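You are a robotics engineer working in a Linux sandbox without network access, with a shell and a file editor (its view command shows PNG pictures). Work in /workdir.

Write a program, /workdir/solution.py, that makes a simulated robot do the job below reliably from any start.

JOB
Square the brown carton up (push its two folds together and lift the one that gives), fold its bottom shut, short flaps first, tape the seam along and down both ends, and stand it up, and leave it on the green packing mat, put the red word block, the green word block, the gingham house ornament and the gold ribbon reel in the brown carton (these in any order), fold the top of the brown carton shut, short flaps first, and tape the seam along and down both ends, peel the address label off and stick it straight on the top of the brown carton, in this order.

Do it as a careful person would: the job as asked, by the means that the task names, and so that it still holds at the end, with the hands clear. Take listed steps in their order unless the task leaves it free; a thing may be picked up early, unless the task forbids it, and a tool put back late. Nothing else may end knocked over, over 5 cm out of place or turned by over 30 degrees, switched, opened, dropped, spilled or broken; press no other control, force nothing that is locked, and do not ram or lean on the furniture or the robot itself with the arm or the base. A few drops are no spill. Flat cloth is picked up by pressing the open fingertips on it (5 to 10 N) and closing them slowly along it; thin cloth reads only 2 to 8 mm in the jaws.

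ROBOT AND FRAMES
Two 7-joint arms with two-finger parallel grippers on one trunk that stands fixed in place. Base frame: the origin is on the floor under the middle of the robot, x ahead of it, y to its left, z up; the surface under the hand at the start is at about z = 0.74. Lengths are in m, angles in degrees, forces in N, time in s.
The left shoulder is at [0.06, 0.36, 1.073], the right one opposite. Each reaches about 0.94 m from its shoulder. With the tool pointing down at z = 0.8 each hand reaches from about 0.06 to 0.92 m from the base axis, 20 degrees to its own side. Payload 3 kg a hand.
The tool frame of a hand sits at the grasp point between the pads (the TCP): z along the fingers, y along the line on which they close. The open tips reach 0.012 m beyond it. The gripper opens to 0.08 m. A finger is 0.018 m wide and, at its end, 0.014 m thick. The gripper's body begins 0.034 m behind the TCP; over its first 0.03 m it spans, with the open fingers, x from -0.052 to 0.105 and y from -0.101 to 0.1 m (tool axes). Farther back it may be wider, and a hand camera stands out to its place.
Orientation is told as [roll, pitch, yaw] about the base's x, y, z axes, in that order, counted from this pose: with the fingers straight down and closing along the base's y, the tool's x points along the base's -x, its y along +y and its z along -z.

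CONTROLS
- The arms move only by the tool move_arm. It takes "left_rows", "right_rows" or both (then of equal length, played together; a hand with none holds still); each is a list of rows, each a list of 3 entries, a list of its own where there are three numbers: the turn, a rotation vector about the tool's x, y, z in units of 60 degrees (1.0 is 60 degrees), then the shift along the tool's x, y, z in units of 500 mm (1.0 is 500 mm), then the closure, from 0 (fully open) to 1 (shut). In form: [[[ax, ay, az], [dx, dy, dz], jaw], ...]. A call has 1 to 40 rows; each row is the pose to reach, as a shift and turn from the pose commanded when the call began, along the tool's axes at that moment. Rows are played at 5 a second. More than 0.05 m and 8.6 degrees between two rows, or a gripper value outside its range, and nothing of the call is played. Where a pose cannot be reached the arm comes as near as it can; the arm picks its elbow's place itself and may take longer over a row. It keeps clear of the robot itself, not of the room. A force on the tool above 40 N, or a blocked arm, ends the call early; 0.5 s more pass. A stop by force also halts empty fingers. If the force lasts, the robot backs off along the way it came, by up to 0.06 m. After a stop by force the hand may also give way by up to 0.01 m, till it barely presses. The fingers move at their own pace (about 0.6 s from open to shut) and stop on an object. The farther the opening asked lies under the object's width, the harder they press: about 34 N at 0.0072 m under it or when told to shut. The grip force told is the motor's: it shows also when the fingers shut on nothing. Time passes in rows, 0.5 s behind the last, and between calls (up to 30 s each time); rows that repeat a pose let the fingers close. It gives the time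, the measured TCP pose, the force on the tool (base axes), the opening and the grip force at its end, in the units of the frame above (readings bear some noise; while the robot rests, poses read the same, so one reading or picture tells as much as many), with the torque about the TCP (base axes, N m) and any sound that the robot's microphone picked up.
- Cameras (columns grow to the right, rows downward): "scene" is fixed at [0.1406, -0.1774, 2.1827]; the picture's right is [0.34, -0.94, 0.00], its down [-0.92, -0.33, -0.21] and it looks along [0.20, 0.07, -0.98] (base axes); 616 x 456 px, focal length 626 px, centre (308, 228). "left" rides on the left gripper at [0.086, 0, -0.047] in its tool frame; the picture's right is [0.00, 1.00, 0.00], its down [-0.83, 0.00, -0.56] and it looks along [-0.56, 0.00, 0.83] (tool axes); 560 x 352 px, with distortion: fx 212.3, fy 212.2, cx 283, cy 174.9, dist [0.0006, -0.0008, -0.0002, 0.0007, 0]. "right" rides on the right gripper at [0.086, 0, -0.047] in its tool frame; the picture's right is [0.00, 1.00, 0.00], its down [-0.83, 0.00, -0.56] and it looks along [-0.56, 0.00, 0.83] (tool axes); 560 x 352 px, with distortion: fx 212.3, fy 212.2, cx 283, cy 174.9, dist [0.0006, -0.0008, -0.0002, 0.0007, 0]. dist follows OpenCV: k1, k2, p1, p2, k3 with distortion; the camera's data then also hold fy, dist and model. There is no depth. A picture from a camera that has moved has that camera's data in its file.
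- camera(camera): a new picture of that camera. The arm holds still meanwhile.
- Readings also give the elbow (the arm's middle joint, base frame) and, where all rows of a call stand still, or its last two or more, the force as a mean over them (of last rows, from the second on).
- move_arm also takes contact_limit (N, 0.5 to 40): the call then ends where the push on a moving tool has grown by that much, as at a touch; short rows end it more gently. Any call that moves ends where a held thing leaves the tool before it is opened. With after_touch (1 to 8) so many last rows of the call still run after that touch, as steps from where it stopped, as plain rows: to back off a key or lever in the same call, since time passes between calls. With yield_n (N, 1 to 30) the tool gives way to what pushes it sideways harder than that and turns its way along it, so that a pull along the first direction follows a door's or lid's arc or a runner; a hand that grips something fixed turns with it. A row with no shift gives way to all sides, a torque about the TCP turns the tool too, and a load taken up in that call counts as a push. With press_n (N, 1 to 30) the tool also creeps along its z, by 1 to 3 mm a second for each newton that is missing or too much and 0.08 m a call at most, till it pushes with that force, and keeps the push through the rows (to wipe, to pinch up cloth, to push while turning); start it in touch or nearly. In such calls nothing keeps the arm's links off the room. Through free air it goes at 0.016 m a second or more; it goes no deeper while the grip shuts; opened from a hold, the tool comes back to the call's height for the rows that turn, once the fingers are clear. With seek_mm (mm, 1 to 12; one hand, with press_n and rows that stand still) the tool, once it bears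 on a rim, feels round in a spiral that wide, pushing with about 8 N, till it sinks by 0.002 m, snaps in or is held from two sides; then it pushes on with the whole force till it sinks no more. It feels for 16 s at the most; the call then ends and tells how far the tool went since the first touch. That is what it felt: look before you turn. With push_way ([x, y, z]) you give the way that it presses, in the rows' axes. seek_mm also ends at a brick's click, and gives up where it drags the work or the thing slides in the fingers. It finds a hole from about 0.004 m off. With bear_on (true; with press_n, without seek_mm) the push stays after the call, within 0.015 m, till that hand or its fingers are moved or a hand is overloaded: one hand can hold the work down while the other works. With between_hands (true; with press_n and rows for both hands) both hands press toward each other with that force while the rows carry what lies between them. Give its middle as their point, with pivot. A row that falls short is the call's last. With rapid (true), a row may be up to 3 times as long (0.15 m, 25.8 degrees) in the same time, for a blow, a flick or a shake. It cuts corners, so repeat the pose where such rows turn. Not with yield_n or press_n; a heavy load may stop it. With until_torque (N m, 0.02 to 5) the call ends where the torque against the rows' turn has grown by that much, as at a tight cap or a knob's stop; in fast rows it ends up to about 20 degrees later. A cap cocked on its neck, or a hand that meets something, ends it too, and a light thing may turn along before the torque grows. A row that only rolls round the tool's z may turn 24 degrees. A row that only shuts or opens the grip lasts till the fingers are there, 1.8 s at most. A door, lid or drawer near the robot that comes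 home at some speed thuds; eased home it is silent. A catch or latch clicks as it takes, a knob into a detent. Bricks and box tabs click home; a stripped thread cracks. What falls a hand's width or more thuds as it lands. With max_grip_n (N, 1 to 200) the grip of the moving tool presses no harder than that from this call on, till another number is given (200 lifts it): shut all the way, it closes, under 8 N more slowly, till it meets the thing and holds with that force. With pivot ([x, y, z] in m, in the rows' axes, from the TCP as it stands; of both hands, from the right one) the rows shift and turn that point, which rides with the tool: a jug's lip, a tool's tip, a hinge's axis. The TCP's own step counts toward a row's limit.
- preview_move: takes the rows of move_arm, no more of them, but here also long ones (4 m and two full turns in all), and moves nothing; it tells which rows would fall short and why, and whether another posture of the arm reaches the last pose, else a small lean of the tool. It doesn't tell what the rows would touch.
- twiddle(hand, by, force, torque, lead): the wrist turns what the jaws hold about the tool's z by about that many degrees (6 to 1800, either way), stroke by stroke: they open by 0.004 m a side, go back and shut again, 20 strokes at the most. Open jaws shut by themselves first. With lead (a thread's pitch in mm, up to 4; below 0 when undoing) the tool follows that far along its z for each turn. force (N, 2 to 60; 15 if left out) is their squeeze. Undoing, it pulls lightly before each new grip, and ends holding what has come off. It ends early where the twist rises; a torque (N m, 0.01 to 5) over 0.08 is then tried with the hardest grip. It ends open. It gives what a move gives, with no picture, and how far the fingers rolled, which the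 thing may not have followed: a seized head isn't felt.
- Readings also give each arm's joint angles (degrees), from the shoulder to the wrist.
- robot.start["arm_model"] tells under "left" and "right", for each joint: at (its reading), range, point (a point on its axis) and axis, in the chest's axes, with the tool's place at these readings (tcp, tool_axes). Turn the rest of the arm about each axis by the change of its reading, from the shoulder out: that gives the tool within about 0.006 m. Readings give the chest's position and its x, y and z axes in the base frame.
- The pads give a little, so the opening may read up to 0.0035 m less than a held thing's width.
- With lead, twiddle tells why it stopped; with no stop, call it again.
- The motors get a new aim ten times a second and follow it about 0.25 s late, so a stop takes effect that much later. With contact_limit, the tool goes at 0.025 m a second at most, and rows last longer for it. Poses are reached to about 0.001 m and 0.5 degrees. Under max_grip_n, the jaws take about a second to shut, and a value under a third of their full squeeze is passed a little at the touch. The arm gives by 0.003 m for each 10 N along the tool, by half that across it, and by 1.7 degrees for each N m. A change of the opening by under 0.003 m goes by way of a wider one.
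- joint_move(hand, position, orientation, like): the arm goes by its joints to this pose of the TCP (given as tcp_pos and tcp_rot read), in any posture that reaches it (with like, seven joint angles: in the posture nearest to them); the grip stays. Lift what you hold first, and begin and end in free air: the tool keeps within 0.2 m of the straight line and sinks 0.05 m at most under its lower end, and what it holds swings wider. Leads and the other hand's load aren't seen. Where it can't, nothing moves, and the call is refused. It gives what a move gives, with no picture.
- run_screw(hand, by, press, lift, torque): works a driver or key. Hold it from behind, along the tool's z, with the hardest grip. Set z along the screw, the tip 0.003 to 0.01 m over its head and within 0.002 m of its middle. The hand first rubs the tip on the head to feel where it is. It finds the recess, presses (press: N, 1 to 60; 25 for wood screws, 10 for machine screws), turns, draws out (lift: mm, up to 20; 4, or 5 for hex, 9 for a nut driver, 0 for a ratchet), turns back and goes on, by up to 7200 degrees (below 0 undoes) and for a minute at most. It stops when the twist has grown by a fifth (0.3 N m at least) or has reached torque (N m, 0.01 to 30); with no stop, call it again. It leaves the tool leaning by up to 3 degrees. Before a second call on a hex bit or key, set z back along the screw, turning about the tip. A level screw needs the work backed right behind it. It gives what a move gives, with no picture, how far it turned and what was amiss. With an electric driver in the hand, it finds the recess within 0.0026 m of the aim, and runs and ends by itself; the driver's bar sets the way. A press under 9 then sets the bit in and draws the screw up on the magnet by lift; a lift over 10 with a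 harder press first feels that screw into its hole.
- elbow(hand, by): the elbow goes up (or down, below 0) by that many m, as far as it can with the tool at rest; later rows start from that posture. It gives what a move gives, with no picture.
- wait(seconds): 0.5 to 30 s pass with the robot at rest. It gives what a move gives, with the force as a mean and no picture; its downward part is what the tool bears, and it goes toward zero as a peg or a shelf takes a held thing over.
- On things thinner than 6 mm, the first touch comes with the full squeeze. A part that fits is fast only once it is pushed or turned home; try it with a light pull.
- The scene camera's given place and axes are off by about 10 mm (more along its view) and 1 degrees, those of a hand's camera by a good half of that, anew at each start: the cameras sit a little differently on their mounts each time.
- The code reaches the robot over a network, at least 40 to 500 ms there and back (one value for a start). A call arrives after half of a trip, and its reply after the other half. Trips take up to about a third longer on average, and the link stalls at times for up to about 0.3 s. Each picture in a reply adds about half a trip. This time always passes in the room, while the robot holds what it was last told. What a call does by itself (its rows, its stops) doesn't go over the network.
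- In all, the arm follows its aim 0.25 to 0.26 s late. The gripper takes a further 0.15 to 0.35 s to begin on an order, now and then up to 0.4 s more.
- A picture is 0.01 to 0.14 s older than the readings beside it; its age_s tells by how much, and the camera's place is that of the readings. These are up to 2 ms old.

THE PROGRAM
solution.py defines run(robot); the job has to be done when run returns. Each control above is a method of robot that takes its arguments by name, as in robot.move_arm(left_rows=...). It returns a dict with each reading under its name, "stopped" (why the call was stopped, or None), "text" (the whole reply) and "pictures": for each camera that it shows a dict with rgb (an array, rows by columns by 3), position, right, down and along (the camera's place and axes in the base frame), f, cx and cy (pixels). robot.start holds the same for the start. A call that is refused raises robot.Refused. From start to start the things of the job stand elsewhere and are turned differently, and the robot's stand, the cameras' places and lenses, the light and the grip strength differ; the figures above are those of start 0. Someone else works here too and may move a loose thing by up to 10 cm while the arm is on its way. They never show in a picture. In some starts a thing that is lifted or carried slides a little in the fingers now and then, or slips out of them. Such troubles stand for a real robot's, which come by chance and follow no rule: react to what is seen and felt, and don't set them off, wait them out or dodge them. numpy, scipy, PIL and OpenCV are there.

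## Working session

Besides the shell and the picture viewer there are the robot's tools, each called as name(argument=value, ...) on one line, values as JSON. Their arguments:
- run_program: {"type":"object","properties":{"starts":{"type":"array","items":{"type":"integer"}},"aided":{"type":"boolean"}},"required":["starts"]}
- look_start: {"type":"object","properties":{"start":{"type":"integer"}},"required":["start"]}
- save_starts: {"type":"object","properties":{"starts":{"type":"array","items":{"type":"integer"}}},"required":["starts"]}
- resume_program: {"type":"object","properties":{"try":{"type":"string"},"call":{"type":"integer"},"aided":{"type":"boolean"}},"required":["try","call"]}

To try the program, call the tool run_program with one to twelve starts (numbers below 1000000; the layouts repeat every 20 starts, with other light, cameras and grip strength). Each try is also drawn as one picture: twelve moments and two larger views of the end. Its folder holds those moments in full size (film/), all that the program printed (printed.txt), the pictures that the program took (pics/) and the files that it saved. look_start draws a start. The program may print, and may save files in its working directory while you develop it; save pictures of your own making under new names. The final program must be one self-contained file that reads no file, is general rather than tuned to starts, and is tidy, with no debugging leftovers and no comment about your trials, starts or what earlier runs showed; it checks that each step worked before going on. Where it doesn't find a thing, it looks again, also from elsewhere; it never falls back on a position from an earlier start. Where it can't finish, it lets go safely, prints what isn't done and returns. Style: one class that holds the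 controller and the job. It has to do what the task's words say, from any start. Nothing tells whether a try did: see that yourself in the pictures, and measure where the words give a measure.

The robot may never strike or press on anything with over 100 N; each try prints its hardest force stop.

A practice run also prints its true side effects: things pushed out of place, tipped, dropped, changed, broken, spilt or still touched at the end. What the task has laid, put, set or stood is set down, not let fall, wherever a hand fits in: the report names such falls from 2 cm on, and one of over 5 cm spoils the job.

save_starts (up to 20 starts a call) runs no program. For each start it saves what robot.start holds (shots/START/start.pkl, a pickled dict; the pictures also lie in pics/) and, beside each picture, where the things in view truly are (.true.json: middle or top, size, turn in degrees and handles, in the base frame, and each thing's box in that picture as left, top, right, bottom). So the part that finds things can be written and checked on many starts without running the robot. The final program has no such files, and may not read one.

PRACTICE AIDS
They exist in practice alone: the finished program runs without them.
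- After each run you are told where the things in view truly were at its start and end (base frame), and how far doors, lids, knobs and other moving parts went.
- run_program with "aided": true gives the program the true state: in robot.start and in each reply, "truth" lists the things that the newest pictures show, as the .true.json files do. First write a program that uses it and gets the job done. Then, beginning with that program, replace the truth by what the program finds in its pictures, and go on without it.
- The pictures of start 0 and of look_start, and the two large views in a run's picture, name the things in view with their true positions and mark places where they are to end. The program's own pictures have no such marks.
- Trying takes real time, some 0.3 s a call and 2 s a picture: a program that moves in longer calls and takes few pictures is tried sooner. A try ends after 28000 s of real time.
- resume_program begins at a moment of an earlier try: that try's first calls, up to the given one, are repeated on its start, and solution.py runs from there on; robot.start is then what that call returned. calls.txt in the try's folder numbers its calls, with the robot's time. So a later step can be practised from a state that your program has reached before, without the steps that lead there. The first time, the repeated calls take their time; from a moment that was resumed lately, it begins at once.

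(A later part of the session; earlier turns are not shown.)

```bash
cd /workdir; wc -l src/*.py; cat src/p0.py src/p8.py src/p9.py
```

```text
  271 src/p0.py
  182 src/p1.py
  295 src/p2.py
  152 src/p3.py
  153 src/p4.py
  171 src/p5.py
  141 src/p6.py
  107 src/p7.py
   96 src/p8.py
    4 src/p9.py
 1572 total
"""Set up a flat carton, pack it, tape it shut and label it, with two arms."""
import contextlib
import itertools

import cv2
import numpy as np
from scipy import optimize
from scipy.spatial.transform import Rotation

X, Y, Z = np.eye(3)
HANDS = ('left', 'right')
SIDE = {'left': -1, 'right': 1}
DOWN = np.diag([-1.0, 1.0, -1.0])
SHOULDER = {hand: np.array([0.06, -0.36 * SIDE[hand], 1.073]) for hand in HANDS}
TABLE = 0.74
BERTH = 0.012

# The hand camera's place in the tool frame, and the axes (right, down, along)
# of the part of its picture that the fingers leave free.
LENS = np.array([0.086, 0.0, -0.047])
LENS_AXES = np.array([[0, 1, 0], [-0.914, 0, -0.407], [-0.407, 0, 0.914]]).T

# The carton: half its length and width over the walls, and its parts.
HALF_L, HALF_W = 0.1125, 0.078
FLAP, BOARD = 0.074, 0.003
LONG_HINGE, SHORT_HINGE = 0.051, 0.047
FLAT_L, FLAT_W, SLOT = 0.37, 0.248, 0.15
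FLOOR = TABLE + 0.0075
LYING, UPENDED, UPRIGHT = TABLE + 0.078, TABLE + 0.126, TABLE + 0.0525  # heights of its centre
OPEN_END, SHUT_END = 0.125, 0.0525  # from its centre to an end
LONG, SHORT = True, False

# Where the hands squeeze its end walls: across and up from their middles, and the hands' pitch and tilts.
PLAIN_HOLD = (0, 0.033, 0, (15, 15))
ROLL_HOLDS = ((-0.028, 0.05, -25, (38, 38)), (0.05, 0.025, 62, (38, 36)), (0.025, 0.053, 60, (38, 27)))

MAT = [(-0.16, -0.2), (0.16, -0.2), (0.16, 0.2), (-0.16, 0.2)]
HOUSE = [(-0.034, -0.025), (0.01, -0.025), (0.034, 0), (0.01, 0.025), (-0.034, 0.025)]
LABEL = [(-0.045, -0.03), (0.045, -0.03), (0.045, 0.03), (-0.045, 0.03)]
LABEL_HEIGHT = TABLE + 0.075

# The tape gun, in its own frame: the origin on the handle, x toward the nose, y toward the roll.
ROLLER = np.array([0.236, -0.0305, 0.0])
GUN_GRIP, GUN_TILT, GUN_HEIGHT = 0.0525, 17, TABLE + 0.029
ROLLER_IN_HAND = np.array([-0.1755, -0.0305, 0.0536])

# Joint angles from which the arms can roll the carton away from the robot or toward it.
ROLL_POSTURES = {90: {'left': [8, 15, 27, 137, 79, 26, -129], 'right': [4, 7, -6, 146, 60, 48, -140]},
                 -90: {'left': [12, 30, 15, 105, 50, 85, -66], 'right': [-3, 28, 0, 106, 33, 103, -86]}}

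# The right arm's joint angles for taping, with its elbow out of the left hand's way.
TAPING_POSTURE = [-28, 33, 46, 92, 48, 95, 35]

# The things to pack: length, width and height.
ITEMS = {
    'red word block': (0.085, 0.04, 0.036),
    'green word block': (0.085, 0.04, 0.036),
    'gingham house ornament': (0.068, 0.05, 0.022),
    'gold ribbon reel': (0.054, 0.054, 0.028),
}

# Where each goes in the carton, in this order. The hand has little room in there, and comes
# with its camera away from the robot (0) or toward it (180). Seen from that side: along, across,
# height over the floor, the thing's roll and yaw, and the hand's pitch.
SLOTS = {
    'red word block': (180, -0.027, 0.003, 0.013, -18, 0, 28),
    'green word block': (0, -0.022, 0.003, 0.014, -10, 14, 24),
    'gingham house ornament': (0, 0.003, 0.003, 0.04, 0, 0, 16),
    'gold ribbon reel': (0, 0.0, 0.003, 0.062, 0, 0, 8),
}

# Each thing as rounded boxes in its own frame:
# x, y, half length, half width, radius, height.
SHAPES = {name: [(0, 0, a / 2, b / 2, 0, c)] for name, (a, b, c) in ITEMS.items()}
SHAPES['gold ribbon reel'] = [(0, 0, 0, 0, 0.027, 0.028)]
SHAPES['label feeder'] = [(0.038, 0, 0.059, 0.06, 0, 0.075), (0, 0, 0.045, 0.03, 0, 0.076)]
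SHAPES['tape gun'] = [(0.005, 0, 0.06, 0.012, 0, 0.045), (0.155, -0.02, 0.095, 0.027, 0, 0.058),
                      (0.12, 0.026, 0, 0, 0.052, 0.058)]
SHAPES['open carton'] = [(0, 0, HALF_L + 0.055, HALF_W, 0, 0.153), (0, 0, HALF_L, HALF_W + 0.055, 0, 0.157)]

# Points on the outside of a hand, in the tool frame, without the fingers.
HAND_HULL = np.array(
    list(itertools.product((-0.025, 0.025), np.linspace(-0.102, 0.102, 9), np.linspace(-0.036, -0.1, 4)))
    + [(x, y, z) for x, z in ((-0.052, -0.04), (-0.052, -0.08), (0.05, -0.06), (0.075, -0.045),
                              (0.103, -0.035), (0.113, -0.06)) for y in (-0.02, 0.02)])


class Trouble(Exception):
    """A step did not work and the job cannot go on."""


def vec(*parts):
    return np.array(parts, float)


def unit(v):
    return np.asarray(v, float) / np.linalg.norm(v)


def cos(deg):
    return np.cos(np.radians(deg))


def sin(deg):
    return np.sin(np.radians(deg))


def heading(deg):
    return vec(cos(deg), sin(deg), 0)


def bearing(v):
    return np.degrees(np.arctan2(v[1], v[0]))


def wrap(deg, period=360):
    return (deg + period / 2) % period - period / 2


def level(p, z=0.0):
    return vec(p[0], p[1], z)


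def turn(axis, deg):
    return Rotation.from_rotvec(unit(axis) * np.radians(deg)).as_matrix()


def axes(z, x):
    """The tool's axes with the fingers along z and the camera's side toward x."""
    z = unit(z)
    x = unit(x - z * (x @ z))
    return np.column_stack([x, np.cross(z, x), z])


def leaning(inward, tilt, camera=-1):
    """The hand leans back from `inward`; its camera is outside (-1) or inside (1)."""
    return axes(inward * sin(tilt) - Z * cos(tilt), camera * inward)


def tip_edge(R, toward):
    """From the TCP to the edge of the fingertips that lies farthest `toward`."""
    return R @ vec(0.009 * np.clip(8 * (R[:, 0] @ toward), -1, 1), 0, 0.012)


def wrist_offset(hand, p, R):
    """From the shoulder to the wrist."""
    return p - 0.21 * R[:, 2] - SHOULDER[hand]


def within_reach(hand, p, R):
    """The position, drawn toward the shoulder where the arm would be stretched."""
    arm = wrist_offset(hand, p, R)
    return p - unit(arm) * max(np.linalg.norm(arm) - 0.79, 0)


def view_pose(eye, target, right):
    """The tool's pose at which its camera looks from `eye` at `target`."""
    along = unit(target - eye)
    right = unit(right - along * (right @ along))
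    camera = np.column_stack([right, np.cross(along, right), along])
    R = Rotation.from_matrix(camera @ LENS_AXES.T).as_matrix()
    return eye - R @ LENS, R


def hand_points(p, R, jaw):
    gap = 0.04 * (1 - jaw)
    fingers = [(x, side * (gap + y), z) for x in (-0.009, 0.009) for side in (-1, 1)
               for y, z in ((0, 0.012), (0.014, 0.012), (0.02, -0.01), (0.026, -0.03))]
    return p + np.vstack([HAND_HULL, fingers]) @ R.T


def clearance(points, things):
    """The least distance of the points (last axis but one) from the things."""
    least = np.full(points.shape[:-1], 1.0)
    for name, (place, yaw) in things.items():
        a, b = (points - place) @ heading(yaw), (points - place) @ heading(yaw + 90)
        for x, y, half_x, half_y, radius, height in SHAPES[name]:
            dx, dy = abs(a - x) - half_x, abs(b - y) - half_y
            aside = np.hypot(np.maximum(dx, 0), np.maximum(dy, 0)) + np.minimum(np.maximum(dx, dy), 0)
            least = np.minimum(least, np.maximum(aside - radius, points[..., 2] - TABLE - height))
    return least.min(axis=-1)


def ramp(value, low, high):
    return np.clip((value - low) / (high - low), 0, 1)


def blur(image, sigma):
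    return cv2.GaussianBlur(image, (0, 0), sigma)


def box(x0, x1, y0, y1):
    return [(x0, y0), (x1, y0), (x1, y1), (x0, y1)]


def ring(radius, x=0.0, y=0.0):
    return [(x + radius * cos(a), y + radius * sin(a)) for a in range(0, 360, 15)]


def along_rims(polygons, spacing):
    """Points spread along the sides of closed polygons, and the sides' direction at each."""
    starts = polygons.reshape(-1, 3)
    sides = np.roll(polygons, -1, axis=-2).reshape(-1, 3) - starts
    lengths = np.linalg.norm(sides, axis=1)
    counts = np.maximum(np.round(lengths / spacing), 1).astype(int)
    side = np.repeat(np.arange(len(sides)), counts)
    share = (np.arange(len(side)) - (np.cumsum(counts) - counts)[side] + 0.5) / counts[side]
    return starts[side] + sides[side] * share[:, None], (sides / lengths[:, None])[side]


def project(view, points):
    """The picture's columns and rows of the points."""
    local = (points - view['eye']).astype(np.float32) @ view['axes'].astype(np.float32)
    depth = np.maximum(local[..., 2], 0.01)
    return view['cx'] + view['f'] * local[..., 0] / depth, view['cy'] + view['fy'] * local[..., 1] / depth


def sample(view, cue, points, sigma=0.0):
    """One of a view's maps at the points; 0 outside the picture."""
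    if (cue, sigma) not in view:
        view[cue, sigma] = blur(view[cue], sigma) if sigma else view[cue]
    columns, rows = (np.atleast_2d(part).astype(np.float32) for part in project(view, points))
    return cv2.remap(view[cue, sigma], columns, rows, cv2.INTER_LINEAR).reshape(points.shape[:-1])


def unhidden(eye, points, faces):
    """Which points none of the rectangular faces hides from the eye."""
    corner, a, b = faces[:, 0], faces[:, 1] - faces[:, 0], faces[:, 3] - faces[:, 0]
    normal = np.cross(a, b)
    bases = np.linalg.inv(np.stack([a, b, normal / np.linalg.norm(normal, axis=1, keepdims=True)], axis=1))
    near, far = (eye - corner)[:, None] @ bases, (points - corner[:, None]) @ bases
    behind = (near[..., 2] * far[..., 2] < 0) & (abs(far[..., 2]) > 0.004)
    spots = near + (far - near) * near[..., 2:] / (near[..., 2:] - far[..., 2:] + 1e-12)
    return ~(behind & (abs(spots[..., :2] - 0.5) < 0.505).all(axis=2)).any(axis=0)


def reframed(view, source, target):
    """The view as it would be if the camera had moved along with a pose from `source` to `target`."""
    T = target[1] @ source[1].T
    return {**view, 'eye': target[0] + T @ (view['eye'] - source[0]), 'axes': T @ view['axes']}


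# A probe is (cue, points, weights): it scores the weighted sum of that map of a view at the points.

def area(cue, points, weight):
    return [(cue, points, np.full(len(points), weight / max(len(points), 1)))]


def contrast(cue, points, outward, gap, weight):
    return area(cue, points - gap * outward, weight) + area(cue, points + gap * outward, -weight)


def edges(view, points, ways, weight):
    (u0, v0), (u1, v1) = project(view, points), project(view, points + 0.002 * ways)
    angle = 2 * np.arctan2(u1 - u0, v0 - v1)
    weight /= max(len(points), 1)
    return [('edge cos', points, weight * np.cos(angle)), ('edge sin', points, weight * np.sin(angle))]


def outline(view, place, yaw, shape, top, spacing, foot=None):
    """Points on a prism's outline, its direction there and the way out of it.

    Given a `foot`, the sides that face the camera count as part of the prism.
    """
    points, ways = along_rims(np.array([level(p, top) for p in shape]) @ turn(Z, yaw).T + level(place), spacing)
    outward = np.cross(ways, Z)
    if foot is not None:
        points[((view['eye'] - points) * outward).sum(axis=1) > 0, 2] = foot
    return points, ways, outward



    # --------------------------------------------------------------- the job

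    def turn_bottom_up(self):
        if self.centre[2] == LYING:
            self.roll_over(ROLL_HOLDS[0], 90, vec(0.49, -0.14, UPENDED))

    def stand_up(self):
        if self.centre[2] == UPENDED:
            self.roll_over(ROLL_HOLDS[1], -90, self.rolling_spot(LYING, ROLL_HOLDS[2]))
        if self.centre[2] == LYING:
            self.roll_over(ROLL_HOLDS[2], -90, self.packing_spot())

    def open_top(self):
        self.spread(LONG)
        self.spread(SHORT)

    def put_on_mat(self):
        wish = vec(np.clip(self.mat[0], 0.5, 0.53), np.clip(-0.16, *(self.mat[1] + (-0.04, 0.04))), UPRIGHT)
        self.carry(self.spot(wish, -90, [(UPRIGHT, PLAIN_HOLD, 0)], (0.02, 0.02)), -90)
        if (abs(self.centre - self.mat)[:2] + (HALF_W, HALF_L) > MAT[2]).any():
            raise Trouble('the carton is not on the mat')

    def retreat(self):
        """Takes the hands clear of what they touch."""
        if self.has_gun():
            p, R = self.aim['right']
            roller = p + R @ ROLLER_IN_HAND
            with contextlib.suppress(Trouble):
                self.move(right=(p + max(self.free_height() - 0.04 - roller[2], 0) * Z, R), speed=0.035)
        for hand in HANDS:
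            with contextlib.suppress(Trouble):
                if self.jaw[hand] == 1 and not (self.has_gun() if hand == 'right' else self.carried):
                    self.grip(hand, 0.4)
            with contextlib.suppress(Trouble):
                self.move_one(hand, self.shifted(hand, 0.02 * Z - 0.01 * self.aim[hand][1][:, 2]), speed=0.04)
        with contextlib.suppress(Trouble):
            self.rise(*HANDS)

    def put_back(self):
        """Sets down what the hands hold, where it came from."""
        if self.has_gun():
            self.park('left')
            self.return_gun()
        if self.carried:
            self.set_down(self.carried)

    def persist(self, step, *args):
        """Does a step; where it goes wrong, clears the hands, looks afresh and tries again."""
        self.berth, self.blocked = BERTH, []
        for self.tries in range(1, 6):
            try:
                if self.tries > 1:
                    self.retreat()
                    if step != self.label:
                        self.put_back()
                    if self.centre is not None and step != self.square_up:
                        span = 96 if step in (self.fold_shut, self.tape, self.open_top) else 0
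                        self.find_carton(span, span, self.look_at(self.centre + 0.05 * Z))
                return step(*args)
            except Trouble as trouble:
                if self.tries == 5:
                    raise
                print('Trying again, because %s.' % trouble)

    def steps(self):
        return [('find the things', self.survey),
                ('square the carton up', self.square_up),
                ('turn it bottom up', self.turn_bottom_up),
                ('fold its bottom shut', self.fold_shut),
                ('tape its bottom', self.tape),
                ('stand it up', self.stand_up),
                ('open its top', self.open_top),
                *(('put the %s in' % name, self.pack, name) for name in SLOTS),
                ('fold its top shut', self.fold_shut),
                ('tape its top', self.tape),
                ('leave it on the mat', self.put_on_mat),
                ('stick the label on', self.label),
                ('press the label down', self.press_label)]

    def work(self):
        steps = self.steps()
        try:
            while steps:
                self.persist(*steps[0][1:])
                steps.pop(0)
            for hand in HANDS:
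                self.park(hand)
            print('The job is done.')
        except (Trouble, self.robot.Refused) as trouble:
            print('Stopped, because %s. Not done: %s.' % (trouble, ', '.join(step[0] for step in steps)))
            try:
                self.retreat()
                self.put_back()
            except (Trouble, self.robot.Refused) as trouble:
                print('The hands are not clear, because %s.' % trouble)


def run(robot):
    Packer(robot).work()
```

```bash
cd /workdir; cat src/p4.py src/p6.py
```

```text
    # ------------------------------------------------- carrying and folding

    @staticmethod
    def squeeze_pose(hand, u, hold, rolled=0.0, out=0.0):
        """A hand's pose on its end wall, from the carton's centre, after a roll about its length."""
        across, up, pitch, tilts = hold
        inward = -SIDE[hand] * u
        T = turn(-u, rolled)
        R = T @ turn(-u, pitch) @ leaning(inward, tilts[hand == 'right'])
        tip = T @ (np.cross(Z, u) * across + Z * up) - inward * (HALF_L + out)
        return tip - R @ vec(-0.009, 0, 0.012), R, 0.72 if pitch else 0.5

    def carry(self, goal, goal_yaw, hold=PLAIN_HOLD, roll=0):
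        """Squeezes the end walls between the hands, rolls the carton about its length and sets it down."""
        start, yaw = self.centre, bearing(self.u)

        def place(hand, k, z, out, upright=False):
            u = heading(yaw + wrap(goal_yaw - yaw) * k)
            p, R, jaw = self.squeeze_pose(hand, u, hold, roll * k, out)
            if upright:
                R = turn(u, hold[2] + roll * k) @ R
            return level(start + (goal - start) * k, z) + p, R, jaw

        self.hover(place, (0, start[2] + 0.11, 0.025, roll > 0), ROLL_POSTURES.get(roll))
        self.lower(place, [(0, start[2] + 0.06, 0.025), (0, start[2], 0.016)])
        self.move_both(place, [(0, start[2], -0.003)], speed=0.03, still=3)
        if min(self.force(hand) @ self.u * SIDE[hand] for hand in HANDS) < 1.5:
            raise Trouble('the carton is not between the hands')
        high = TABLE + 0.16 if roll else start[2] + 0.012
        self.move_both(place, [(0, high, -0.003)], speed=0.1)
        self.move_both(place, [(k, high, -0.003) for k in np.linspace(0, 1, 13)[1:]], speed=0.1, spin=25)
        self.move_both(place, [(1, goal[2] + 0.008, -0.003)], speed=0.08)
        self.move_both(place, [(1, goal[2] - 0.001, -0.003)], speed=0.02, still=2)
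        self.move_both(place, [(1, goal[2], 0.016)], speed=0.04)
        self.move_both(place, [(1, goal[2] + 0.06, 0.025), (1, goal[2] + 0.12, 0.025, True)], speed=0.15)
        self.centre, self.u = goal, heading(goal_yaw)
        if roll < 0:
            self.depth, self.flaps = SHUT_END, dict.fromkeys(self.flaps, 0)
        self.rise(*HANDS)
        self.find_carton()

    def carton_room(self, centres, yaw, holds, margin=(0.025, 0.055)):
        """How near the carton, with this margin, and the hands that hold it come to things.

        `holds` lists (height of the centre, hold, rolled) for the hands' poses.
        """
        half = vec(HALF_L + margin[0], HALF_W + margin[1], 0)
        points = [np.array([(a, b, 0) for k in np.linspace(-1, 1, 21) for a, b in
                            ((k, -1), (k, 1), (-1, k), (1, k))]) * half @ turn(Z, yaw).T + Z * (TABLE + 0.02)]
        points += [Z * (z + up) + hand_points(*self.squeeze_pose(hand, heading(yaw), hold, rolled, out))
                   for z, hold, rolled in holds for hand in HANDS for up, out in ((0, 0), (0, 0.016), (0.025, 0.02))]
        return clearance(centres[..., None, :] * (1, 1, 0) + np.vstack(points), self.things)

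    def spot(self, wish, yaw, *needs):
        """The place nearest to `wish` where the carton and the hands that hold it are clear of things."""
        shifts = np.array([(a, b, 0) for a in np.arange(-0.04, 0.051, 0.005) for b in np.arange(-0.13, 0.08, 0.005)])
        room = self.carton_room(wish + shifts, yaw, *needs)
        stretch = np.linalg.norm((wish + shifts - 0.14 * heading(yaw) - SHOULDER['left'])[:, :2], axis=1) - 0.74
        cost = (np.linalg.norm(shifts * (1.5, 1, 0), axis=1) + 3 * np.maximum(stretch, 0)
                - 10 * np.minimum(room, self.berth))
        return wish + shifts[cost.argmin()]

    def rolling_spot(self, z, hold):
        return self.spot(vec(0.49, -0.14, z), -90, [(z, hold, 0)])

    def roll_over(self, hold, roll, goal):
        """Rolls the carton a quarter turn, and sets it down near `goal`."""
        z = self.centre[2]
        start = self.rolling_spot(z, hold)
        here, there = (min(self.carton_room(centre, yaw, [(z, hold, 0)]), self.berth)
                       for centre, yaw in ((self.centre, bearing(self.u)), (start, -90)))
        if np.linalg.norm(start - self.centre) > 0.012 or abs(wrap(bearing(self.u) + 90)) > 6 or here < there - 0.005:
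            self.carry(start, -90, (0, 0.045 if z == LYING else 0.033, 0, (10, 6)))
        self.carry(self.spot(goal, -90, [(goal[2], hold, roll)]), -90, hold, roll)

    def hinge(self, long, inward):
        """The middle of the upper hinge of the long or short flap that folds `inward`."""
        if long:
            return self.centre + Z * LONG_HINGE - inward * (HALF_W - BOARD / 2)
        return self.centre + Z * SHORT_HINGE - inward * (HALF_L - BOARD / 2)

    def angles(self, long):
        return [self.flaps[long, hand] for hand in HANDS]

    def see_flaps(self, long, expected):
        """The angles at which two flaps have come to rest."""
        self.flaps.update({(long, hand): expected for hand in HANDS})
        self.find_carton(*((48, 0) if long else (0, 48)))
        return self.angles(long)

    def spread(self, long):
        """Bends two flaps outward, each with the inner one of two open fingers."""
        def place(hand, angle, gap=0.0, up=0.0):
            inward = -SIDE[hand] * (np.cross(Z, self.u) if long else self.u)
            R = leaning(-SIDE[hand] * self.u, 12) if long else axes(-Z, -np.cross(Z, self.u))
            R = turn(np.cross(inward, Z), 14) @ R
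            along, back = Z * cos(angle) + inward * sin(angle), Z * sin(angle) - inward * cos(angle)
            corner = self.hinge(long, inward) + along * 0.055 - back * (BOARD / 2 + gap)
            finger = R[:, 1] * np.sign(R[:, 1] @ inward) * 0.04
            return corner - tip_edge(R, back) - finger + Z * up, R, 0.0

        first = max(self.angles(long))
        if first < -33:
            return
        self.hover(place, (first, 0.016, 0.05))
        self.lower(place, [(first, 0.016)])
        self.move_both(place, [(a,) for a in np.linspace(first, -88, 12)[1:]], speed=0.06)
        self.call('wait', seconds=3)
        self.move_both(place, [(-65,), (-45,), (-25, 0, 0.01), (-20, 0, 0.05)], speed=0.12)
        self.rise(*HANDS)
        if max(self.see_flaps(long, -46)) > -33:
            raise Trouble('the flaps do not stay open')

    def flap_pose(self, hand, long, angle, gap=0.0, up=0.0):
        """A hand's pose with its open fingertips on the outside of its flap, folded in by `angle`."""
        inward = -SIDE[hand] * (np.cross(Z, self.u) if long else self.u)
        tilt = np.interp(angle, [0, 60], [20, 35]) if long else np.interp(angle, [60, 120], [8, 0])
        reach = (np.interp(angle, [48, 65], [0.056, 0.04]) if long
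                 else np.interp(angle, [0, 70, 110, 160], [0.055, 0.052, 0.038, 0.034]))
        R, slope = leaning(inward, tilt), max(angle, -tilt)
        normal = inward * cos(slope) - Z * sin(slope)
        point = (self.hinge(long, inward) + FLAP * (Z * cos(angle) + inward * sin(angle))
                 - (FLAP - reach) * (Z * cos(slope) + inward * sin(slope)))
        return point - normal * (BOARD / 2 + gap) - tip_edge(R, normal) + Z * up, R, 0.3

    def fold(self, long):
        """Folds two flaps in, each hand from its own side, and holds them till their creases have set."""
        def place(hand, *step):
            return self.flap_pose(hand, long, *step)

        first, last = min(self.angles(long)), 90 if long else 162
        self.hover(place, (first, 0.02, 0.05))
        self.lower(place, [(first, 0.02)])
        self.move_both(place, [(a,) for a in np.linspace(first, last, int(last - first) // 9 + 2)], speed=0.05)
        self.call('wait', seconds=5)
        back = [(70,), (50,), (35, 0.005), (30, 0.02, 0.03)] if long else [(140,), (120,), (100,), (90, 0, 0.01)]
        self.move_both(place, back, speed=0.1)
        self.rise(*HANDS)
        if min(self.see_flaps(long, 46 if long else 90)) < (35 if long else 82):
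            raise Trouble('the flaps spring back too far')

    def fold_shut(self):
        """Folds the short flaps, turns the carton to where it can be taped, and folds the long ones."""
        def turn_to(yaw):
            holds = [(UPRIGHT, PLAIN_HOLD, 0)] if self.centre[2] == UPRIGHT else []
            self.carry(self.spot(vec(0.54, -0.13, self.centre[2]), yaw, holds, (0.03, 0.02)), yaw)

        if bearing(self.u) < -125:
            turn_to(-90)
        self.spread(LONG)
        self.fold(SHORT)
        turn_to(-145)
        self.fold(LONG)

    # --------------------------------------------------------------- packing

    @staticmethod
    def item_pose(name, middle, T, gap, pitch=None):
        """The left hand's pose on a thing whose axes T run across it, along it and up."""
        length, width, height = ITEMS[name]
        grasp = vec(0, 0.007 * (length > 0.08), height / 2 - 0.001)
        R = T @ leaning(Y, SLOTS[name][-1] if pitch is None else pitch, camera=1)
        return middle + T @ grasp, R, max(1 - (width + 2 * gap) / 0.08, 0)

    @staticmethod
    def strain(p, R):
        """What it costs the left arm to reach a pose near its limits, counted as lost room."""
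        wrist = level(wrist_offset('left', p, R))
        twist = abs(wrap(bearing(R[:, 0]) - bearing(wrist) + 225))
        return (0.00002 * twist + 0.002 * max(twist - 150, 0) + 0.2 * max(0.3 - np.linalg.norm(wrist), 0)
                + 0.03 * max(R[:, 2] @ unit(wrist) - 0.3, 0))

    def item_grasp(self, name, things, loose=False):
        """The best pose for picking a thing up among the others, and the hand's room in it.

        A loose grasp may be askew, and serves only to move the thing to a better place.
        """
        place, yaw = things[name]
        middle = level(place, TABLE + ITEMS[name][2] / 2)
        skews = range(0, 180, 20) if 'reel' in name else [0, -30, 30] + [90] * ('house' in name) if loose else [0]
        ways = [(pitch, roll) for pitch in (0, 15, 30) for roll in (0, -8, 8)] if loose else [(None, 0)]
        options = []
        for skew, side, (pitch, roll) in itertools.product(skews, (-90, 90), ways):
            pose = self.item_pose(name, middle, turn(Z, yaw + side + skew) @ turn(Y, roll), 0.01 + 0.01 * loose, pitch)
            points = hand_points(*pose)
            room = clearance(points, {other: things[other] for other in things if other != name})
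            if points[:, 2].min() < TABLE + 0.003 or any(np.trace(R.T @ pose[1]) > 2.95 for R in self.blocked):
                room = min(room, 0) - 0.01
            cost = (self.strain(*pose[:2]) - min(room, 0.012) + 2 * max(0.006 - room, 0)
                    + loose * (0.003 * (skew != 0) + 0.0004 * abs(roll)))
            options.append((cost, pose, room))
        return min(options, key=lambda option: option[0])[1:]

    def packing_spot(self):
        """The place on the mat where the open carton is least in the way of picking the things up."""
        def cost(centre):
            things = {**self.things, 'open carton': (level(centre), -90)}
            room = 0.0
            for name in SLOTS:
                free = self.item_grasp(name, things)[1]
                room += min(free, 0.015) if free > 0.006 else min(self.item_grasp(name, things, True)[1], 0.015) - 0.015
                del things[name]
            stretch = max(np.linalg.norm(level(centre - SHOULDER['left'])) - 0.75, 0)
            return 0.05 * np.linalg.norm(level(centre) - vec(0.52, -0.14, 0)) + 5 * stretch - room

        return min((level(self.mat + vec(x, y, 0), UPRIGHT) for x in np.arange(-0.07, 0.071, 0.02)
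                    for y in np.arange(-0.08, 0.081, 0.02) if 0.46 < self.mat[0] + x < 0.53), key=cost)

    def check_hold(self, name):
        if self.read['left_grip_width'] < min(ITEMS[name][1], 0.036) - 0.006:
            self.carried = None
            raise Trouble('the %s is not in the hand' % name)

    def lift(self, name, pose):
        """Picks a thing up from the table with the left hand."""
        p, R, _ = pose
        self.swing('left', (level(p, self.free_height()), R))
        self.move(left=(p + 0.1 * Z, R, 0.0), speed=0.15)
        p, R, jaw = self.follow(name, 'left', pose)
        self.move(left=(p + 0.04 * Z, R, jaw), speed=0.1)
        if not self.feel_to('left', (p, R), 5, 0.003):
            self.blocked.append(R)
            raise Trouble('something is in the way of the hand')
        self.grip('left', 1.0, max_grip_n=200)
        self.carried, self.blocked = (p, R, jaw), []
        self.check_hold(name)
        self.move(left=self.shifted('left', 0.015 * Z), speed=0.04)
        self.move(left=(level(p, self.free_height()), R), speed=0.12)
        self.check_hold(name)

    def set_down(self, pose, like=None):
        """Lowers what the left hand holds and lets it go."""
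        p, R, jaw = pose
        self.swing('left', (level(p, self.free_height()), R), like)
        self.move(left=(p + 0.045 * Z, R), speed=0.1)
        if not self.feel_to('left', (p, R), 5, 0.018):
            raise Trouble('something is in the way of setting a thing down')
        slipped = self.read['left_grip_width'] < 0.01
        self.grip('left', jaw)
        self.carried = None
        self.move(left=self.shifted('left', 0.03 * Z), speed=0.04)
        self.rise('left')
        if slipped:
            raise Trouble('a thing has slipped out of the hand')

    def make_room(self, name, things):
        """Moves a thing to a place where the hand can take it as the carton needs."""
        (p, R, jaw), _ = self.item_grasp(name, things, loose=True)
        place, yaw = things[name]
        others = {other: things[other] for other in things if other != name}
        options = []
        for x, y, angle in itertools.product(np.arange(-0.11, 0.1, 0.03), np.arange(0.22, 0.41, 0.03),
                                             range(-90, 91, 45)):
            goal, T = self.mat + vec(x, y, 0), turn(Z, angle)
            pose = goal + T @ (p - place) + 0.001 * Z, T @ R, jaw
            rooms = [clearance(hand_points(*pose), others), clearance(level(goal, TABLE)[None], others) - 0.05]
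            regrasp, room = self.item_grasp(name, {**things, name: (goal, yaw + angle)})
            cost = self.strain(*pose[:2]) + self.strain(*regrasp[:2]) + 0.02 * np.linalg.norm(goal - place)
            options.append((cost - 2 * min(*rooms, 0.015) - min(room, 0.03), pose, (goal, yaw + angle)))
        _, pose, thing = min(options, key=lambda option: option[0])
        self.lift(name, (p, R, jaw))
        self.set_down(pose)
        self.things[name] = thing

    def over_carton(self, p):
        return (abs((p - self.centre) @ turn(Z, bearing(self.u)))[:2] < (HALF_L, HALF_W)).all()

    def pack(self, name):
        """Takes a thing from the table and sets it down at its place in the carton."""
        self.park('right')
        for moves in range(3):
            self.find(name, self.things[name][0])
            things = {**self.things, 'open carton': (level(self.centre), bearing(self.u))}
            pose, room = self.item_grasp(name, things)
            if room > 0.006 or moves == 2:
                break
            self.make_room(name, things)
        self.lift(name, pose)
        facing, along, across, up, roll, yaw, _ = SLOTS[name]
        F = turn(Z, bearing(self.u) + facing)
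        middle = level(self.centre, FLOOR) + F @ vec(along, across, up + ITEMS[name][2] / 2)
        try:
            self.set_down(self.item_pose(name, middle, F @ turn(Z, yaw) @ turn(Y, -roll), 0.007),
                          [45, 30, 15, 100, 0, 40, facing - 110])
        except Trouble:
            if self.carried or not self.over_carton(self.aim['left'][0]):
                raise
            self.retreat()
            views = self.look_at(self.centre + 0.05 * Z)
            if self.match(name, views, level(self.centre), 0.3) and not self.over_carton(self.things[name][0]):
                raise
            print('The %s has slipped out of the hand into the carton.' % name)
        del self.things[name]
        self.find_carton()
```

```bash
cd /workdir; cat src/p5.py
```

```text
    # ---------------------------------------------------------------- taping

    @staticmethod
    def gun_grasp(place, yaw):
        """The right hand's pose on the handle of the gun as it lies."""
        return level(place + heading(yaw) * GUN_GRIP, GUN_HEIGHT), leaning(heading(yaw), GUN_TILT)

    def gun_pose(self, along, up, lean, across=0.0):
        """The right hand's pose with the roller's axle at this place over the carton's top.

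        The gun travels along u, handle first; `lean` is its slope from the upright.
        """
        nose, side = -Z * cos(lean) - self.u * sin(lean), np.cross(Z, self.u)
        gun = np.column_stack([nose, np.cross(side, nose), side])
        roller = self.centre + self.u * along + side * across + Z * (LONG_HINGE + BOARD / 2 + up)
        return roller - gun @ (ROLLER - X * (GUN_GRIP - self.gun_slide)), gun @ leaning(X, GUN_TILT - self.gun_sag)

    def holder_pose(self, along, angle=90, up=0.0):
        """The left hand's pose with a fingertip on each long flap, the flaps folded in by `angle`.

        The fingers stand aslant across the seam, so that the hand can lean away from the other arm.
        """
        w = np.cross(Z, self.u)
        finger = w * (HALF_W - BOARD / 2 - 0.058 * sin(angle)) + self.u * (0.02 if along > 0 else 0)
        tilt = np.interp(angle, [50, 85], [18, 30]) if along > 0 else 20
        R = leaning(unit(np.cross(Z, finger)) * np.sign(along), tilt, -np.sign(along))
        tips = self.centre + self.u * along + Z * (LONG_HINGE + BOARD / 2 + 0.058 * cos(angle) + up)
        return tips - tip_edge(R, -Z), R, max(1 - np.linalg.norm(finger) / 0.04, 0)

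    def has_gun(self):
        return self.jaw['right'] == 1 and 0.012 < self.read['right_grip_width'] < 0.046

    def take_gun(self):
        """Comes down behind the handle and slides up to it, till its tail rests against the hand."""
        self.park('left')
        self.find('tape gun', self.things['tape gun'][0])
        p, R = self.gun_grasp(*self.things['tape gun'])
        self.swing('right', (p + 0.25 * Z, R))
        self.move(right=(p + 0.13 * Z, R, 0.0))
        p, R = self.follow('tape gun', 'right', (p, R))
        ahead = heading(self.things['tape gun'][1])
        self.move(right=(p - 0.016 * ahead + 0.05 * Z, R, 0.3), speed=0.15)
        if not self.feel_to('right', (p - 0.016 * ahead, R), 6):
            raise Trouble('something is in the way of the hand')
        self.move(right=(p + 0.002 * ahead, R), speed=0.02)
        self.grip('right', 1.0, max_grip_n=200)
        if not self.has_gun():
            raise Trouble('the tape gun is not in the hand')
        self.gun_home = self.gun_home or self.things['tape gun']
        self.gun_slide = self.gun_sag = 0.0
        self.move(right=(p + 0.16 * Z, R), speed=0.035)
        self.move(right=(p + 0.33 * Z, R), speed=0.1)

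    def return_gun(self, aside=False):
        """Lays the gun down where it was taken from, or for the time being farther from the mat."""
        place, yaw = self.gun_home
        if aside:
            place = vec(place[0], min(place[1] - 0.03, self.mat[1] - 0.37), 0)
        p, R = self.gun_grasp(place - self.gun_slide * heading(yaw), yaw)
        if self.gun_sag:  # Hanging nose down, a handle that was prised aside comes back into line.
            self.move(right=self.gun_pose(-0.05, 0.06, 5), speed=0.12, spin=20, still=3)
        self.move(right=(p + 0.33 * Z, R), spin=20)
        self.swing('right', self.aim['right'])
        self.move(right=(p + 0.16 * Z, R), speed=0.1)
        self.move(right=(p + 0.03 * Z, R), speed=0.035)
        if not self.has_gun():
            raise Trouble('the tape gun has slipped out of the hand')
        self.move(right=(p, R), speed=0.02)
        self.grip('right', 0.3)
        self.things['tape gun'], self.gun_home = (place, yaw), self.gun_home if aside else None
        self.move(right=(p + 0.07 * Z, R), speed=0.1)
        self.rise('right')

    def hold_down(self, along):
        self.move(left=self.holder_pose(along, 90, -0.001), speed=0.03)
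        self.bear_down('left', 15)

    def run_roller(self, pose, normal, gain, offset, stations, push):
        """Presses the roller on a face and rolls it through the stations; returns the last offset.

        pose(station, offset) is the hand's pose, with the offset counted along the face's normal.
        Where the handle prises a weak grip open, the hand turns against it and so wedges it tighter;
        the gun then slews in the fingers by a fifth of that angle.
        """
        def felt():
            prised = (self.read['right_grip_width'] - self.gun_width) / 0.0004
            prised *= prised > 2.5
            return prised, (5.5 if prised else push) - (self.force('right') - self.gun_weight) @ normal

        self.move(right=pose(stations[0], offset), speed=0.05, spin=15, still=3)
        first, twist, self.sounds = offset, 0.0, ''
        for station in stations:
            for _ in range(30):
                if not self.has_gun():
                    raise Trouble('the tape gun has slipped out of the hand')
                prised, lack = felt()
                self.gun_sag = max(self.gun_sag, 0.2 * prised)
                offset -= np.clip(lack * gain, -0.002, 0.002) / (3 if prised else 1)
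                p, R = pose(station, offset)
                way = -np.sign(np.cross(R[:, 2], R @ ROLLER_IN_HAND) @ normal)
                twist = np.clip(twist + way * np.clip(2 * lack, -1, 4), -prised - 4, prised + 4) if prised else 0
                if abs(first - offset) > 0.04 or abs(twist) > 42:
                    self.move(right=pose(station, first), speed=0.03, spin=15)
                    raise Trouble('the tape roller does not press on the carton')
                self.move(right=(p, R @ turn(Z, twist)), speed=0.03, spin=15, still=4)
                if felt()[1] < 1:
                    break
        if len(stations) > 1 and 'rip' not in self.sounds:
            raise Trouble('the tape does not run')
        return offset

    def tape_seam(self):
        """Tapes up one end, along the seam and down the other, with the left hand holding the flaps."""
        u, w = self.u, np.cross(Z, self.u)
        p, R, jaw = self.holder_pose(0.072, 44, 0.045)
        self.swing('left', (p - 0.17 * w + 0.03 * Z, R))
        self.move(right=[self.gun_pose(0.1, 0.09, 35), self.gun_pose(-0.155, 0.12, 30)])
        self.swing('right', self.aim['right'], TAPING_POSTURE)
        self.move(right=[self.gun_pose(-0.16, 0.02, 12), self.gun_pose(-0.15, -0.02, 3)], still=8)
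        self.gun_weight, self.gun_width = self.force('right'), self.read['right_grip_width']

        self.move(left=[(p - 0.07 * w, R, jaw), (p, R), self.holder_pose(0.072, 44, 0.012)], speed=0.12)
        self.move(left=[self.holder_pose(0.072, angle) for angle in range(44, 90, 7)], speed=0.02)
        self.hold_down(0.072)

        self.move(right=self.gun_pose(-0.145, -0.047, 3), speed=0.1)
        out = self.run_roller(lambda up, out: self.gun_pose(-out, up, 3), -u, 0.001, 0.134,
                              np.linspace(-0.047, -0.008, 5), 5.5)
        self.move(right=[self.gun_pose(-out, -0.008, 3), self.gun_pose(-0.135, -0.008, 3),
                         self.gun_pose(-0.135, 0.033, 3), self.gun_pose(-0.106, 0.033, 3)], speed=0.05, spin=15)

        def on_top(along, up):
            return self.gun_pose(along, up, np.interp(along, [-0.106, -0.05, -0.01, 0.1], [3, -22, -22, 55]))
        self.gun_slide = self.run_roller(on_top, Z, 0.0003, 0.031, [-0.106], 7) - 0.009
        up = self.run_roller(on_top, Z, 0.0003, 0.009, np.linspace(-0.106, -0.01, 9), 7)
        self.move(left=self.holder_pose(0.072, 90, 0.02), speed=0.04)
        p, R, _ = self.holder_pose(0.072, 90, 0.05)
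        self.move(left=[(p, R), (p - 0.2 * w + 0.05 * Z, R)], speed=0.15)
        self.run_roller(on_top, Z, 0.0003, up, np.linspace(-0.01, 0.106, 13), 7)

        p, R, jaw = self.holder_pose(-0.05, 90, 0.06)
        self.move(left=[(p - 0.15 * w + 0.05 * Z, R, jaw), (p, R), self.holder_pose(-0.05, 90, 0.012)], speed=0.15)
        self.hold_down(-0.05)
        self.move(right=[self.gun_pose(0.106, 0.026, 55), self.gun_pose(0.138, 0.024, 65),
                         self.gun_pose(0.138, -0.011, 72)], speed=0.05, spin=15)
        self.run_roller(lambda up, out: self.gun_pose(out, up, 72), u, 0.0004, 0.135,
                        np.linspace(-0.011, -0.049, 5), 6)
        self.move(right=self.shifted('right', 0.092 * u + 0.01 * Z), speed=0.05)
        if 'snap' not in self.sounds:
            self.move(right=self.shifted('right', 0.02 * u), speed=0.05)
        self.move(right=[self.gun_pose(0.195, -0.02, 70, 0.07), self.gun_pose(0.195, 0.1, 50, 0.09)], speed=0.1)
        self.move(left=self.holder_pose(-0.05, 90, 0.03), speed=0.05)
        self.rise('left')

    def shows_tape(self, views):
        """Whether the seam has the tape's colour; gloss may wash it out in some of the views."""
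        seam = self.centre + SHUT_END * Z + np.outer(np.linspace(-0.1, 0.1, 9), self.u)
        strips = seam + np.outer([0, -0.05, 0.05], np.cross(Z, self.u))[:, None]
        shades = np.array([sample(view, 'orange', strips, 1.5) for view in views])
        return ((shades[:, 0] - shades[:, 1:].max(axis=1)).max(axis=0) > 0.15).mean() > 0.6

    def tape(self):
        self.take_gun()
        self.tape_seam()
        self.park('left')
        self.return_gun()
        self.flaps.update({(LONG, hand): 90 for hand in HANDS})
        views = self.find_carton()
        if not (self.shows_tape(views) or self.shows_tape(views + self.look_at(self.centre + 0.05 * Z, 1))):
            raise Trouble('the seam is not taped')
```

```bash
cd /workdir; cat src/p1.py
```

```text
class Packer:
    """The controller of the two arms, and the job."""

    def __init__(self, robot):
        self.robot = robot
        self.read = dict(robot.start)
        self.aim = {hand: self.pose(hand) for hand in HANDS}
        self.jaw = {hand: 0.0 for hand in HANDS}
        self.sounds = ''
        self.mount = {hand: np.zeros(6) for hand in HANDS}
        self.things = {}
        self.mat = self.carried = None
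        # A step's tries, and what it learns from them: the room to keep from things, and the blocked grasps.
        self.tries, self.berth, self.blocked = 1, BERTH, []
        # The tape gun: where it came from, its readings in free air, and how far it has slid and slewed.
        self.gun_home = self.gun_weight = self.gun_width = None
        self.gun_slide = self.gun_sag = 0.0
        # The carton: its centre, the way of its length (from the left hand to the right), the angles by
        # which the flaps of the working end are folded in, and the distance of the other end.
        self.centre = self.u = None
        self.flaps = {(long, hand): 0 for long in (LONG, SHORT) for hand in HANDS}
        self.depth = OPEN_END

    # ------------------------------------------------------------ controller

    def call(self, control, **args):
        reply = getattr(self.robot, control)(**args)
        self.read.update(reply)
        self.sounds += ' '.join(line for line in reply['text'].split('\n') if 'heard' in line)
        if '(left hand): the held thing left the tool' in reply['text']:
            self.carried = None
        return reply

    def pose(self, hand):
        R = Rotation.from_euler('xyz', self.read[hand + '_tcp_rot'], degrees=True).as_matrix()
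        return vec(*self.read[hand + '_tcp_pos']), R @ DOWN

    def force(self, hand):
        """The mean force on the tool over the still rows that ended the last call."""
        return vec(*self.read[hand + '_mean force'])

    def move(self, left=None, right=None, speed=0.22, spin=40, still=0, **options):
        """Takes the hands through waypoints (position, axes[, jaw]), both in step."""
        paths = {hand: [path] if isinstance(path, tuple) else list(path)
                 for hand, path in zip(HANDS, (left, right)) if path is not None}
        rows = {hand: [] for hand in paths}
        last = {hand: (*self.aim[hand], self.jaw[hand]) for hand in paths}
        for points in zip(*paths.values()):
            goal = {hand: (*point, last[hand][2])[:3] for hand, point in zip(paths, points)}
            twist = {h: Rotation.from_matrix(last[h][1].T @ goal[h][1]).as_rotvec() for h in paths}
            seconds = max(max(np.linalg.norm(goal[h][0] - last[h][0]) / speed,
                              np.degrees(np.linalg.norm(twist[h])) / spin) for h in paths)
            count = max(1, int(np.ceil(5 * seconds - 1e-6)))
            for hand in paths:
                (p, R, _), (q, _, jaw) = last[hand], goal[hand]
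                rows[hand] += [(p + (q - p) * k, R @ Rotation.from_rotvec(twist[hand] * k).as_matrix(), jaw)
                               for k in np.arange(1, count + 1) / count]
            last = goal
        for hand in paths:
            rows[hand] += rows[hand][-1:] * still
        total = len(rows[hand])
        for part in np.array_split(np.arange(total), -(-total // 40)):
            reply = self.play({hand: [rows[hand][i] for i in part] for hand in paths}, options)
            if reply['stopped']:
                break
        return reply

    def play(self, rows, options):
        args = {}
        for hand, poses in rows.items():
            p0, R0 = self.aim[hand]
            args[hand + '_rows'] = [
                [(Rotation.from_matrix(R0.T @ R).as_rotvec(degrees=True) / 60).tolist(),
                 (R0.T @ (p - p0) / 0.5).tolist(), float(jaw)] for p, R, jaw in poses]
        reply = self.call('move_arm', **args, **options)
        short = 'out of reach' in reply['text']
        for hand, poses in rows.items():
            self.aim[hand], self.jaw[hand] = poses[-1][:2], poses[-1][2]
            if reply['stopped'] or short or 'press_n' in options:
                p, R = self.pose(hand)
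                give = R.T @ vec(*reply[hand + '_contact_force']) * vec(0.00015, 0.00015, 0.0003)
                self.aim[hand] = p - R @ give, R
        if short:
            raise Trouble('a pose is out of reach')
        if reply['stopped'] and 'contact_limit' not in options:
            raise Trouble('a move was stopped: ' + reply['stopped'])
        return reply

    def move_one(self, hand, path, **options):
        return self.move(**{hand: path}, **options)

    def move_both(self, place, steps, **options):
        """Takes each hand through place(hand, *step) for all steps."""
        return self.move(*([place(hand, *step) for step in steps] for hand in HANDS), **options)

    def feel_to(self, hand, pose, limit, slack=0.0):
        """Moves to a pose, feeling for anything in the way; tells whether the hand came within `slack` of it."""
        stopped = self.move_one(hand, pose, contact_limit=limit)['stopped']
        return not stopped or np.linalg.norm(self.pose(hand)[0] - pose[0]) < slack

    def bear_down(self, hand, force):
        """Presses downward with this force, and keeps pressing till the hand is moved."""
        self.move_one(hand, self.aim[hand], still=7, press_n=force, bear_on=True,
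                      push_way=(self.aim[hand][1].T @ -Z).tolist())

    def shifted(self, hand, by):
        p, R = self.aim[hand]
        return p + by, R

    def grip(self, hand, jaw, **options):
        self.move_one(hand, (*self.aim[hand], jaw), still=2, **options)
        return self.read[hand + '_grip_width']

    def joint_move(self, hand, pose, like=None):
        """Goes by the joints into the posture nearest to `like`; tells whether there is a way."""
        p, R = pose[:2]
        rpy = Rotation.from_matrix(R @ DOWN).as_euler('xyz', degrees=True)
        if like is None:
            azimuth = bearing(wrist_offset(hand, p, R))
            yaw = wrap(bearing(-R[:, 0]) - 50 * SIDE[hand]) + 50 * SIDE[hand]
            like = [SIDE[hand] * azimuth, 15, 0, 125, 0, 50, SIDE[hand] * (azimuth - yaw)]
        try:
            reply = self.call('joint_move', hand=hand, position=p.tolist(), orientation=rpy.tolist(),
                              like=[float(q) for q in like])
        except self.robot.Refused:
            return False
        self.aim[hand] = self.pose(hand) if reply['stopped'] else (p, R)
        if reply['stopped']:
            raise Trouble('a move was stopped: ' + reply['stopped'])
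        return True

    def swing(self, hand, pose, like=None):
        """Goes through free air to a pose; if there is no direct way, by a detour or with the wrist unwound."""
        start, goal = self.aim[hand][0], pose[0]
        halfway = level((start + goal) / 2, max(start[2], goal[2], self.free_height()) + 0.06)
        for unwind in (0, 40, 40):
            if unwind:
                p, R = self.aim[hand]
                way = -SIDE[hand] * np.sign(self.read[hand + '_joint angles'][-1] + 45)
                self.move_one(hand, (p + 0.02 * Z, R @ turn(Z, way * unwind)))
            for detour in (None, (halfway, DOWN), (halfway - SIDE[hand] * 0.12 * Y + 0.06 * Z, DOWN)):
                if (not detour or self.joint_move(hand, detour)) and self.joint_move(hand, pose, like):
                    return
        raise Trouble('the %s arm finds no way' % hand)

    def free_height(self):
        """The height at which a hand passes over all that is on the table."""
        return (TABLE + 0.05 if self.centre is None else self.centre[2]) + 0.185

    def rise(self, *hands):
        """Lifts the hands to the free height, draws each to its own side and opens the empty ones."""
        paths = {}
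        for hand in hands:
            p, R = self.aim[hand]
            p = level(p, max(p[2], self.free_height()))
            paths[hand] = [(within_reach(hand, p, R), R),
                           (within_reach(hand, p - SIDE[hand] * 0.05 * Y, R), R, float(self.jaw[hand] == 1))]
        self.move(**paths)

    def hover(self, place, step, postures=None):
        """Swings both hands to over place(hand, *step), well apart, and takes them there."""
        goal = {hand: place(hand, *step) for hand in HANDS}
        over = {hand: (within_reach(hand, level(p, max(p[2], self.free_height())), R), R, jaw)
                for hand, (p, R, jaw) in goal.items()}
        for hand in sorted(HANDS, key=lambda h: SIDE[h] * (goal[h][0] - self.aim[h][0])[1]):
            p, R, _ = over[hand]
            self.swing(hand, (p - SIDE[hand] * 0.06 * Y, R), postures and postures[hand])
        self.move(**{hand: [over[hand], goal[hand]] for hand in HANDS})

    def lower(self, place, steps):
        """Takes both hands down beside the carton, feeling for anything in the way."""
        if self.move_both(place, steps, contact_limit=9)['stopped']:
            self.berth += 0.015
            raise Trouble('something is in the way of the hands')

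    def rest_pose(self, hand):
        return vec(0.45, self.mat[1] + (0.42 if hand == 'left' else -0.36), 1.08), DOWN

    def park(self, hand):
        if np.linalg.norm(self.aim[hand][0] - self.rest_pose(hand)[0]) > 0.01:
            self.swing(hand, self.rest_pose(hand))
```

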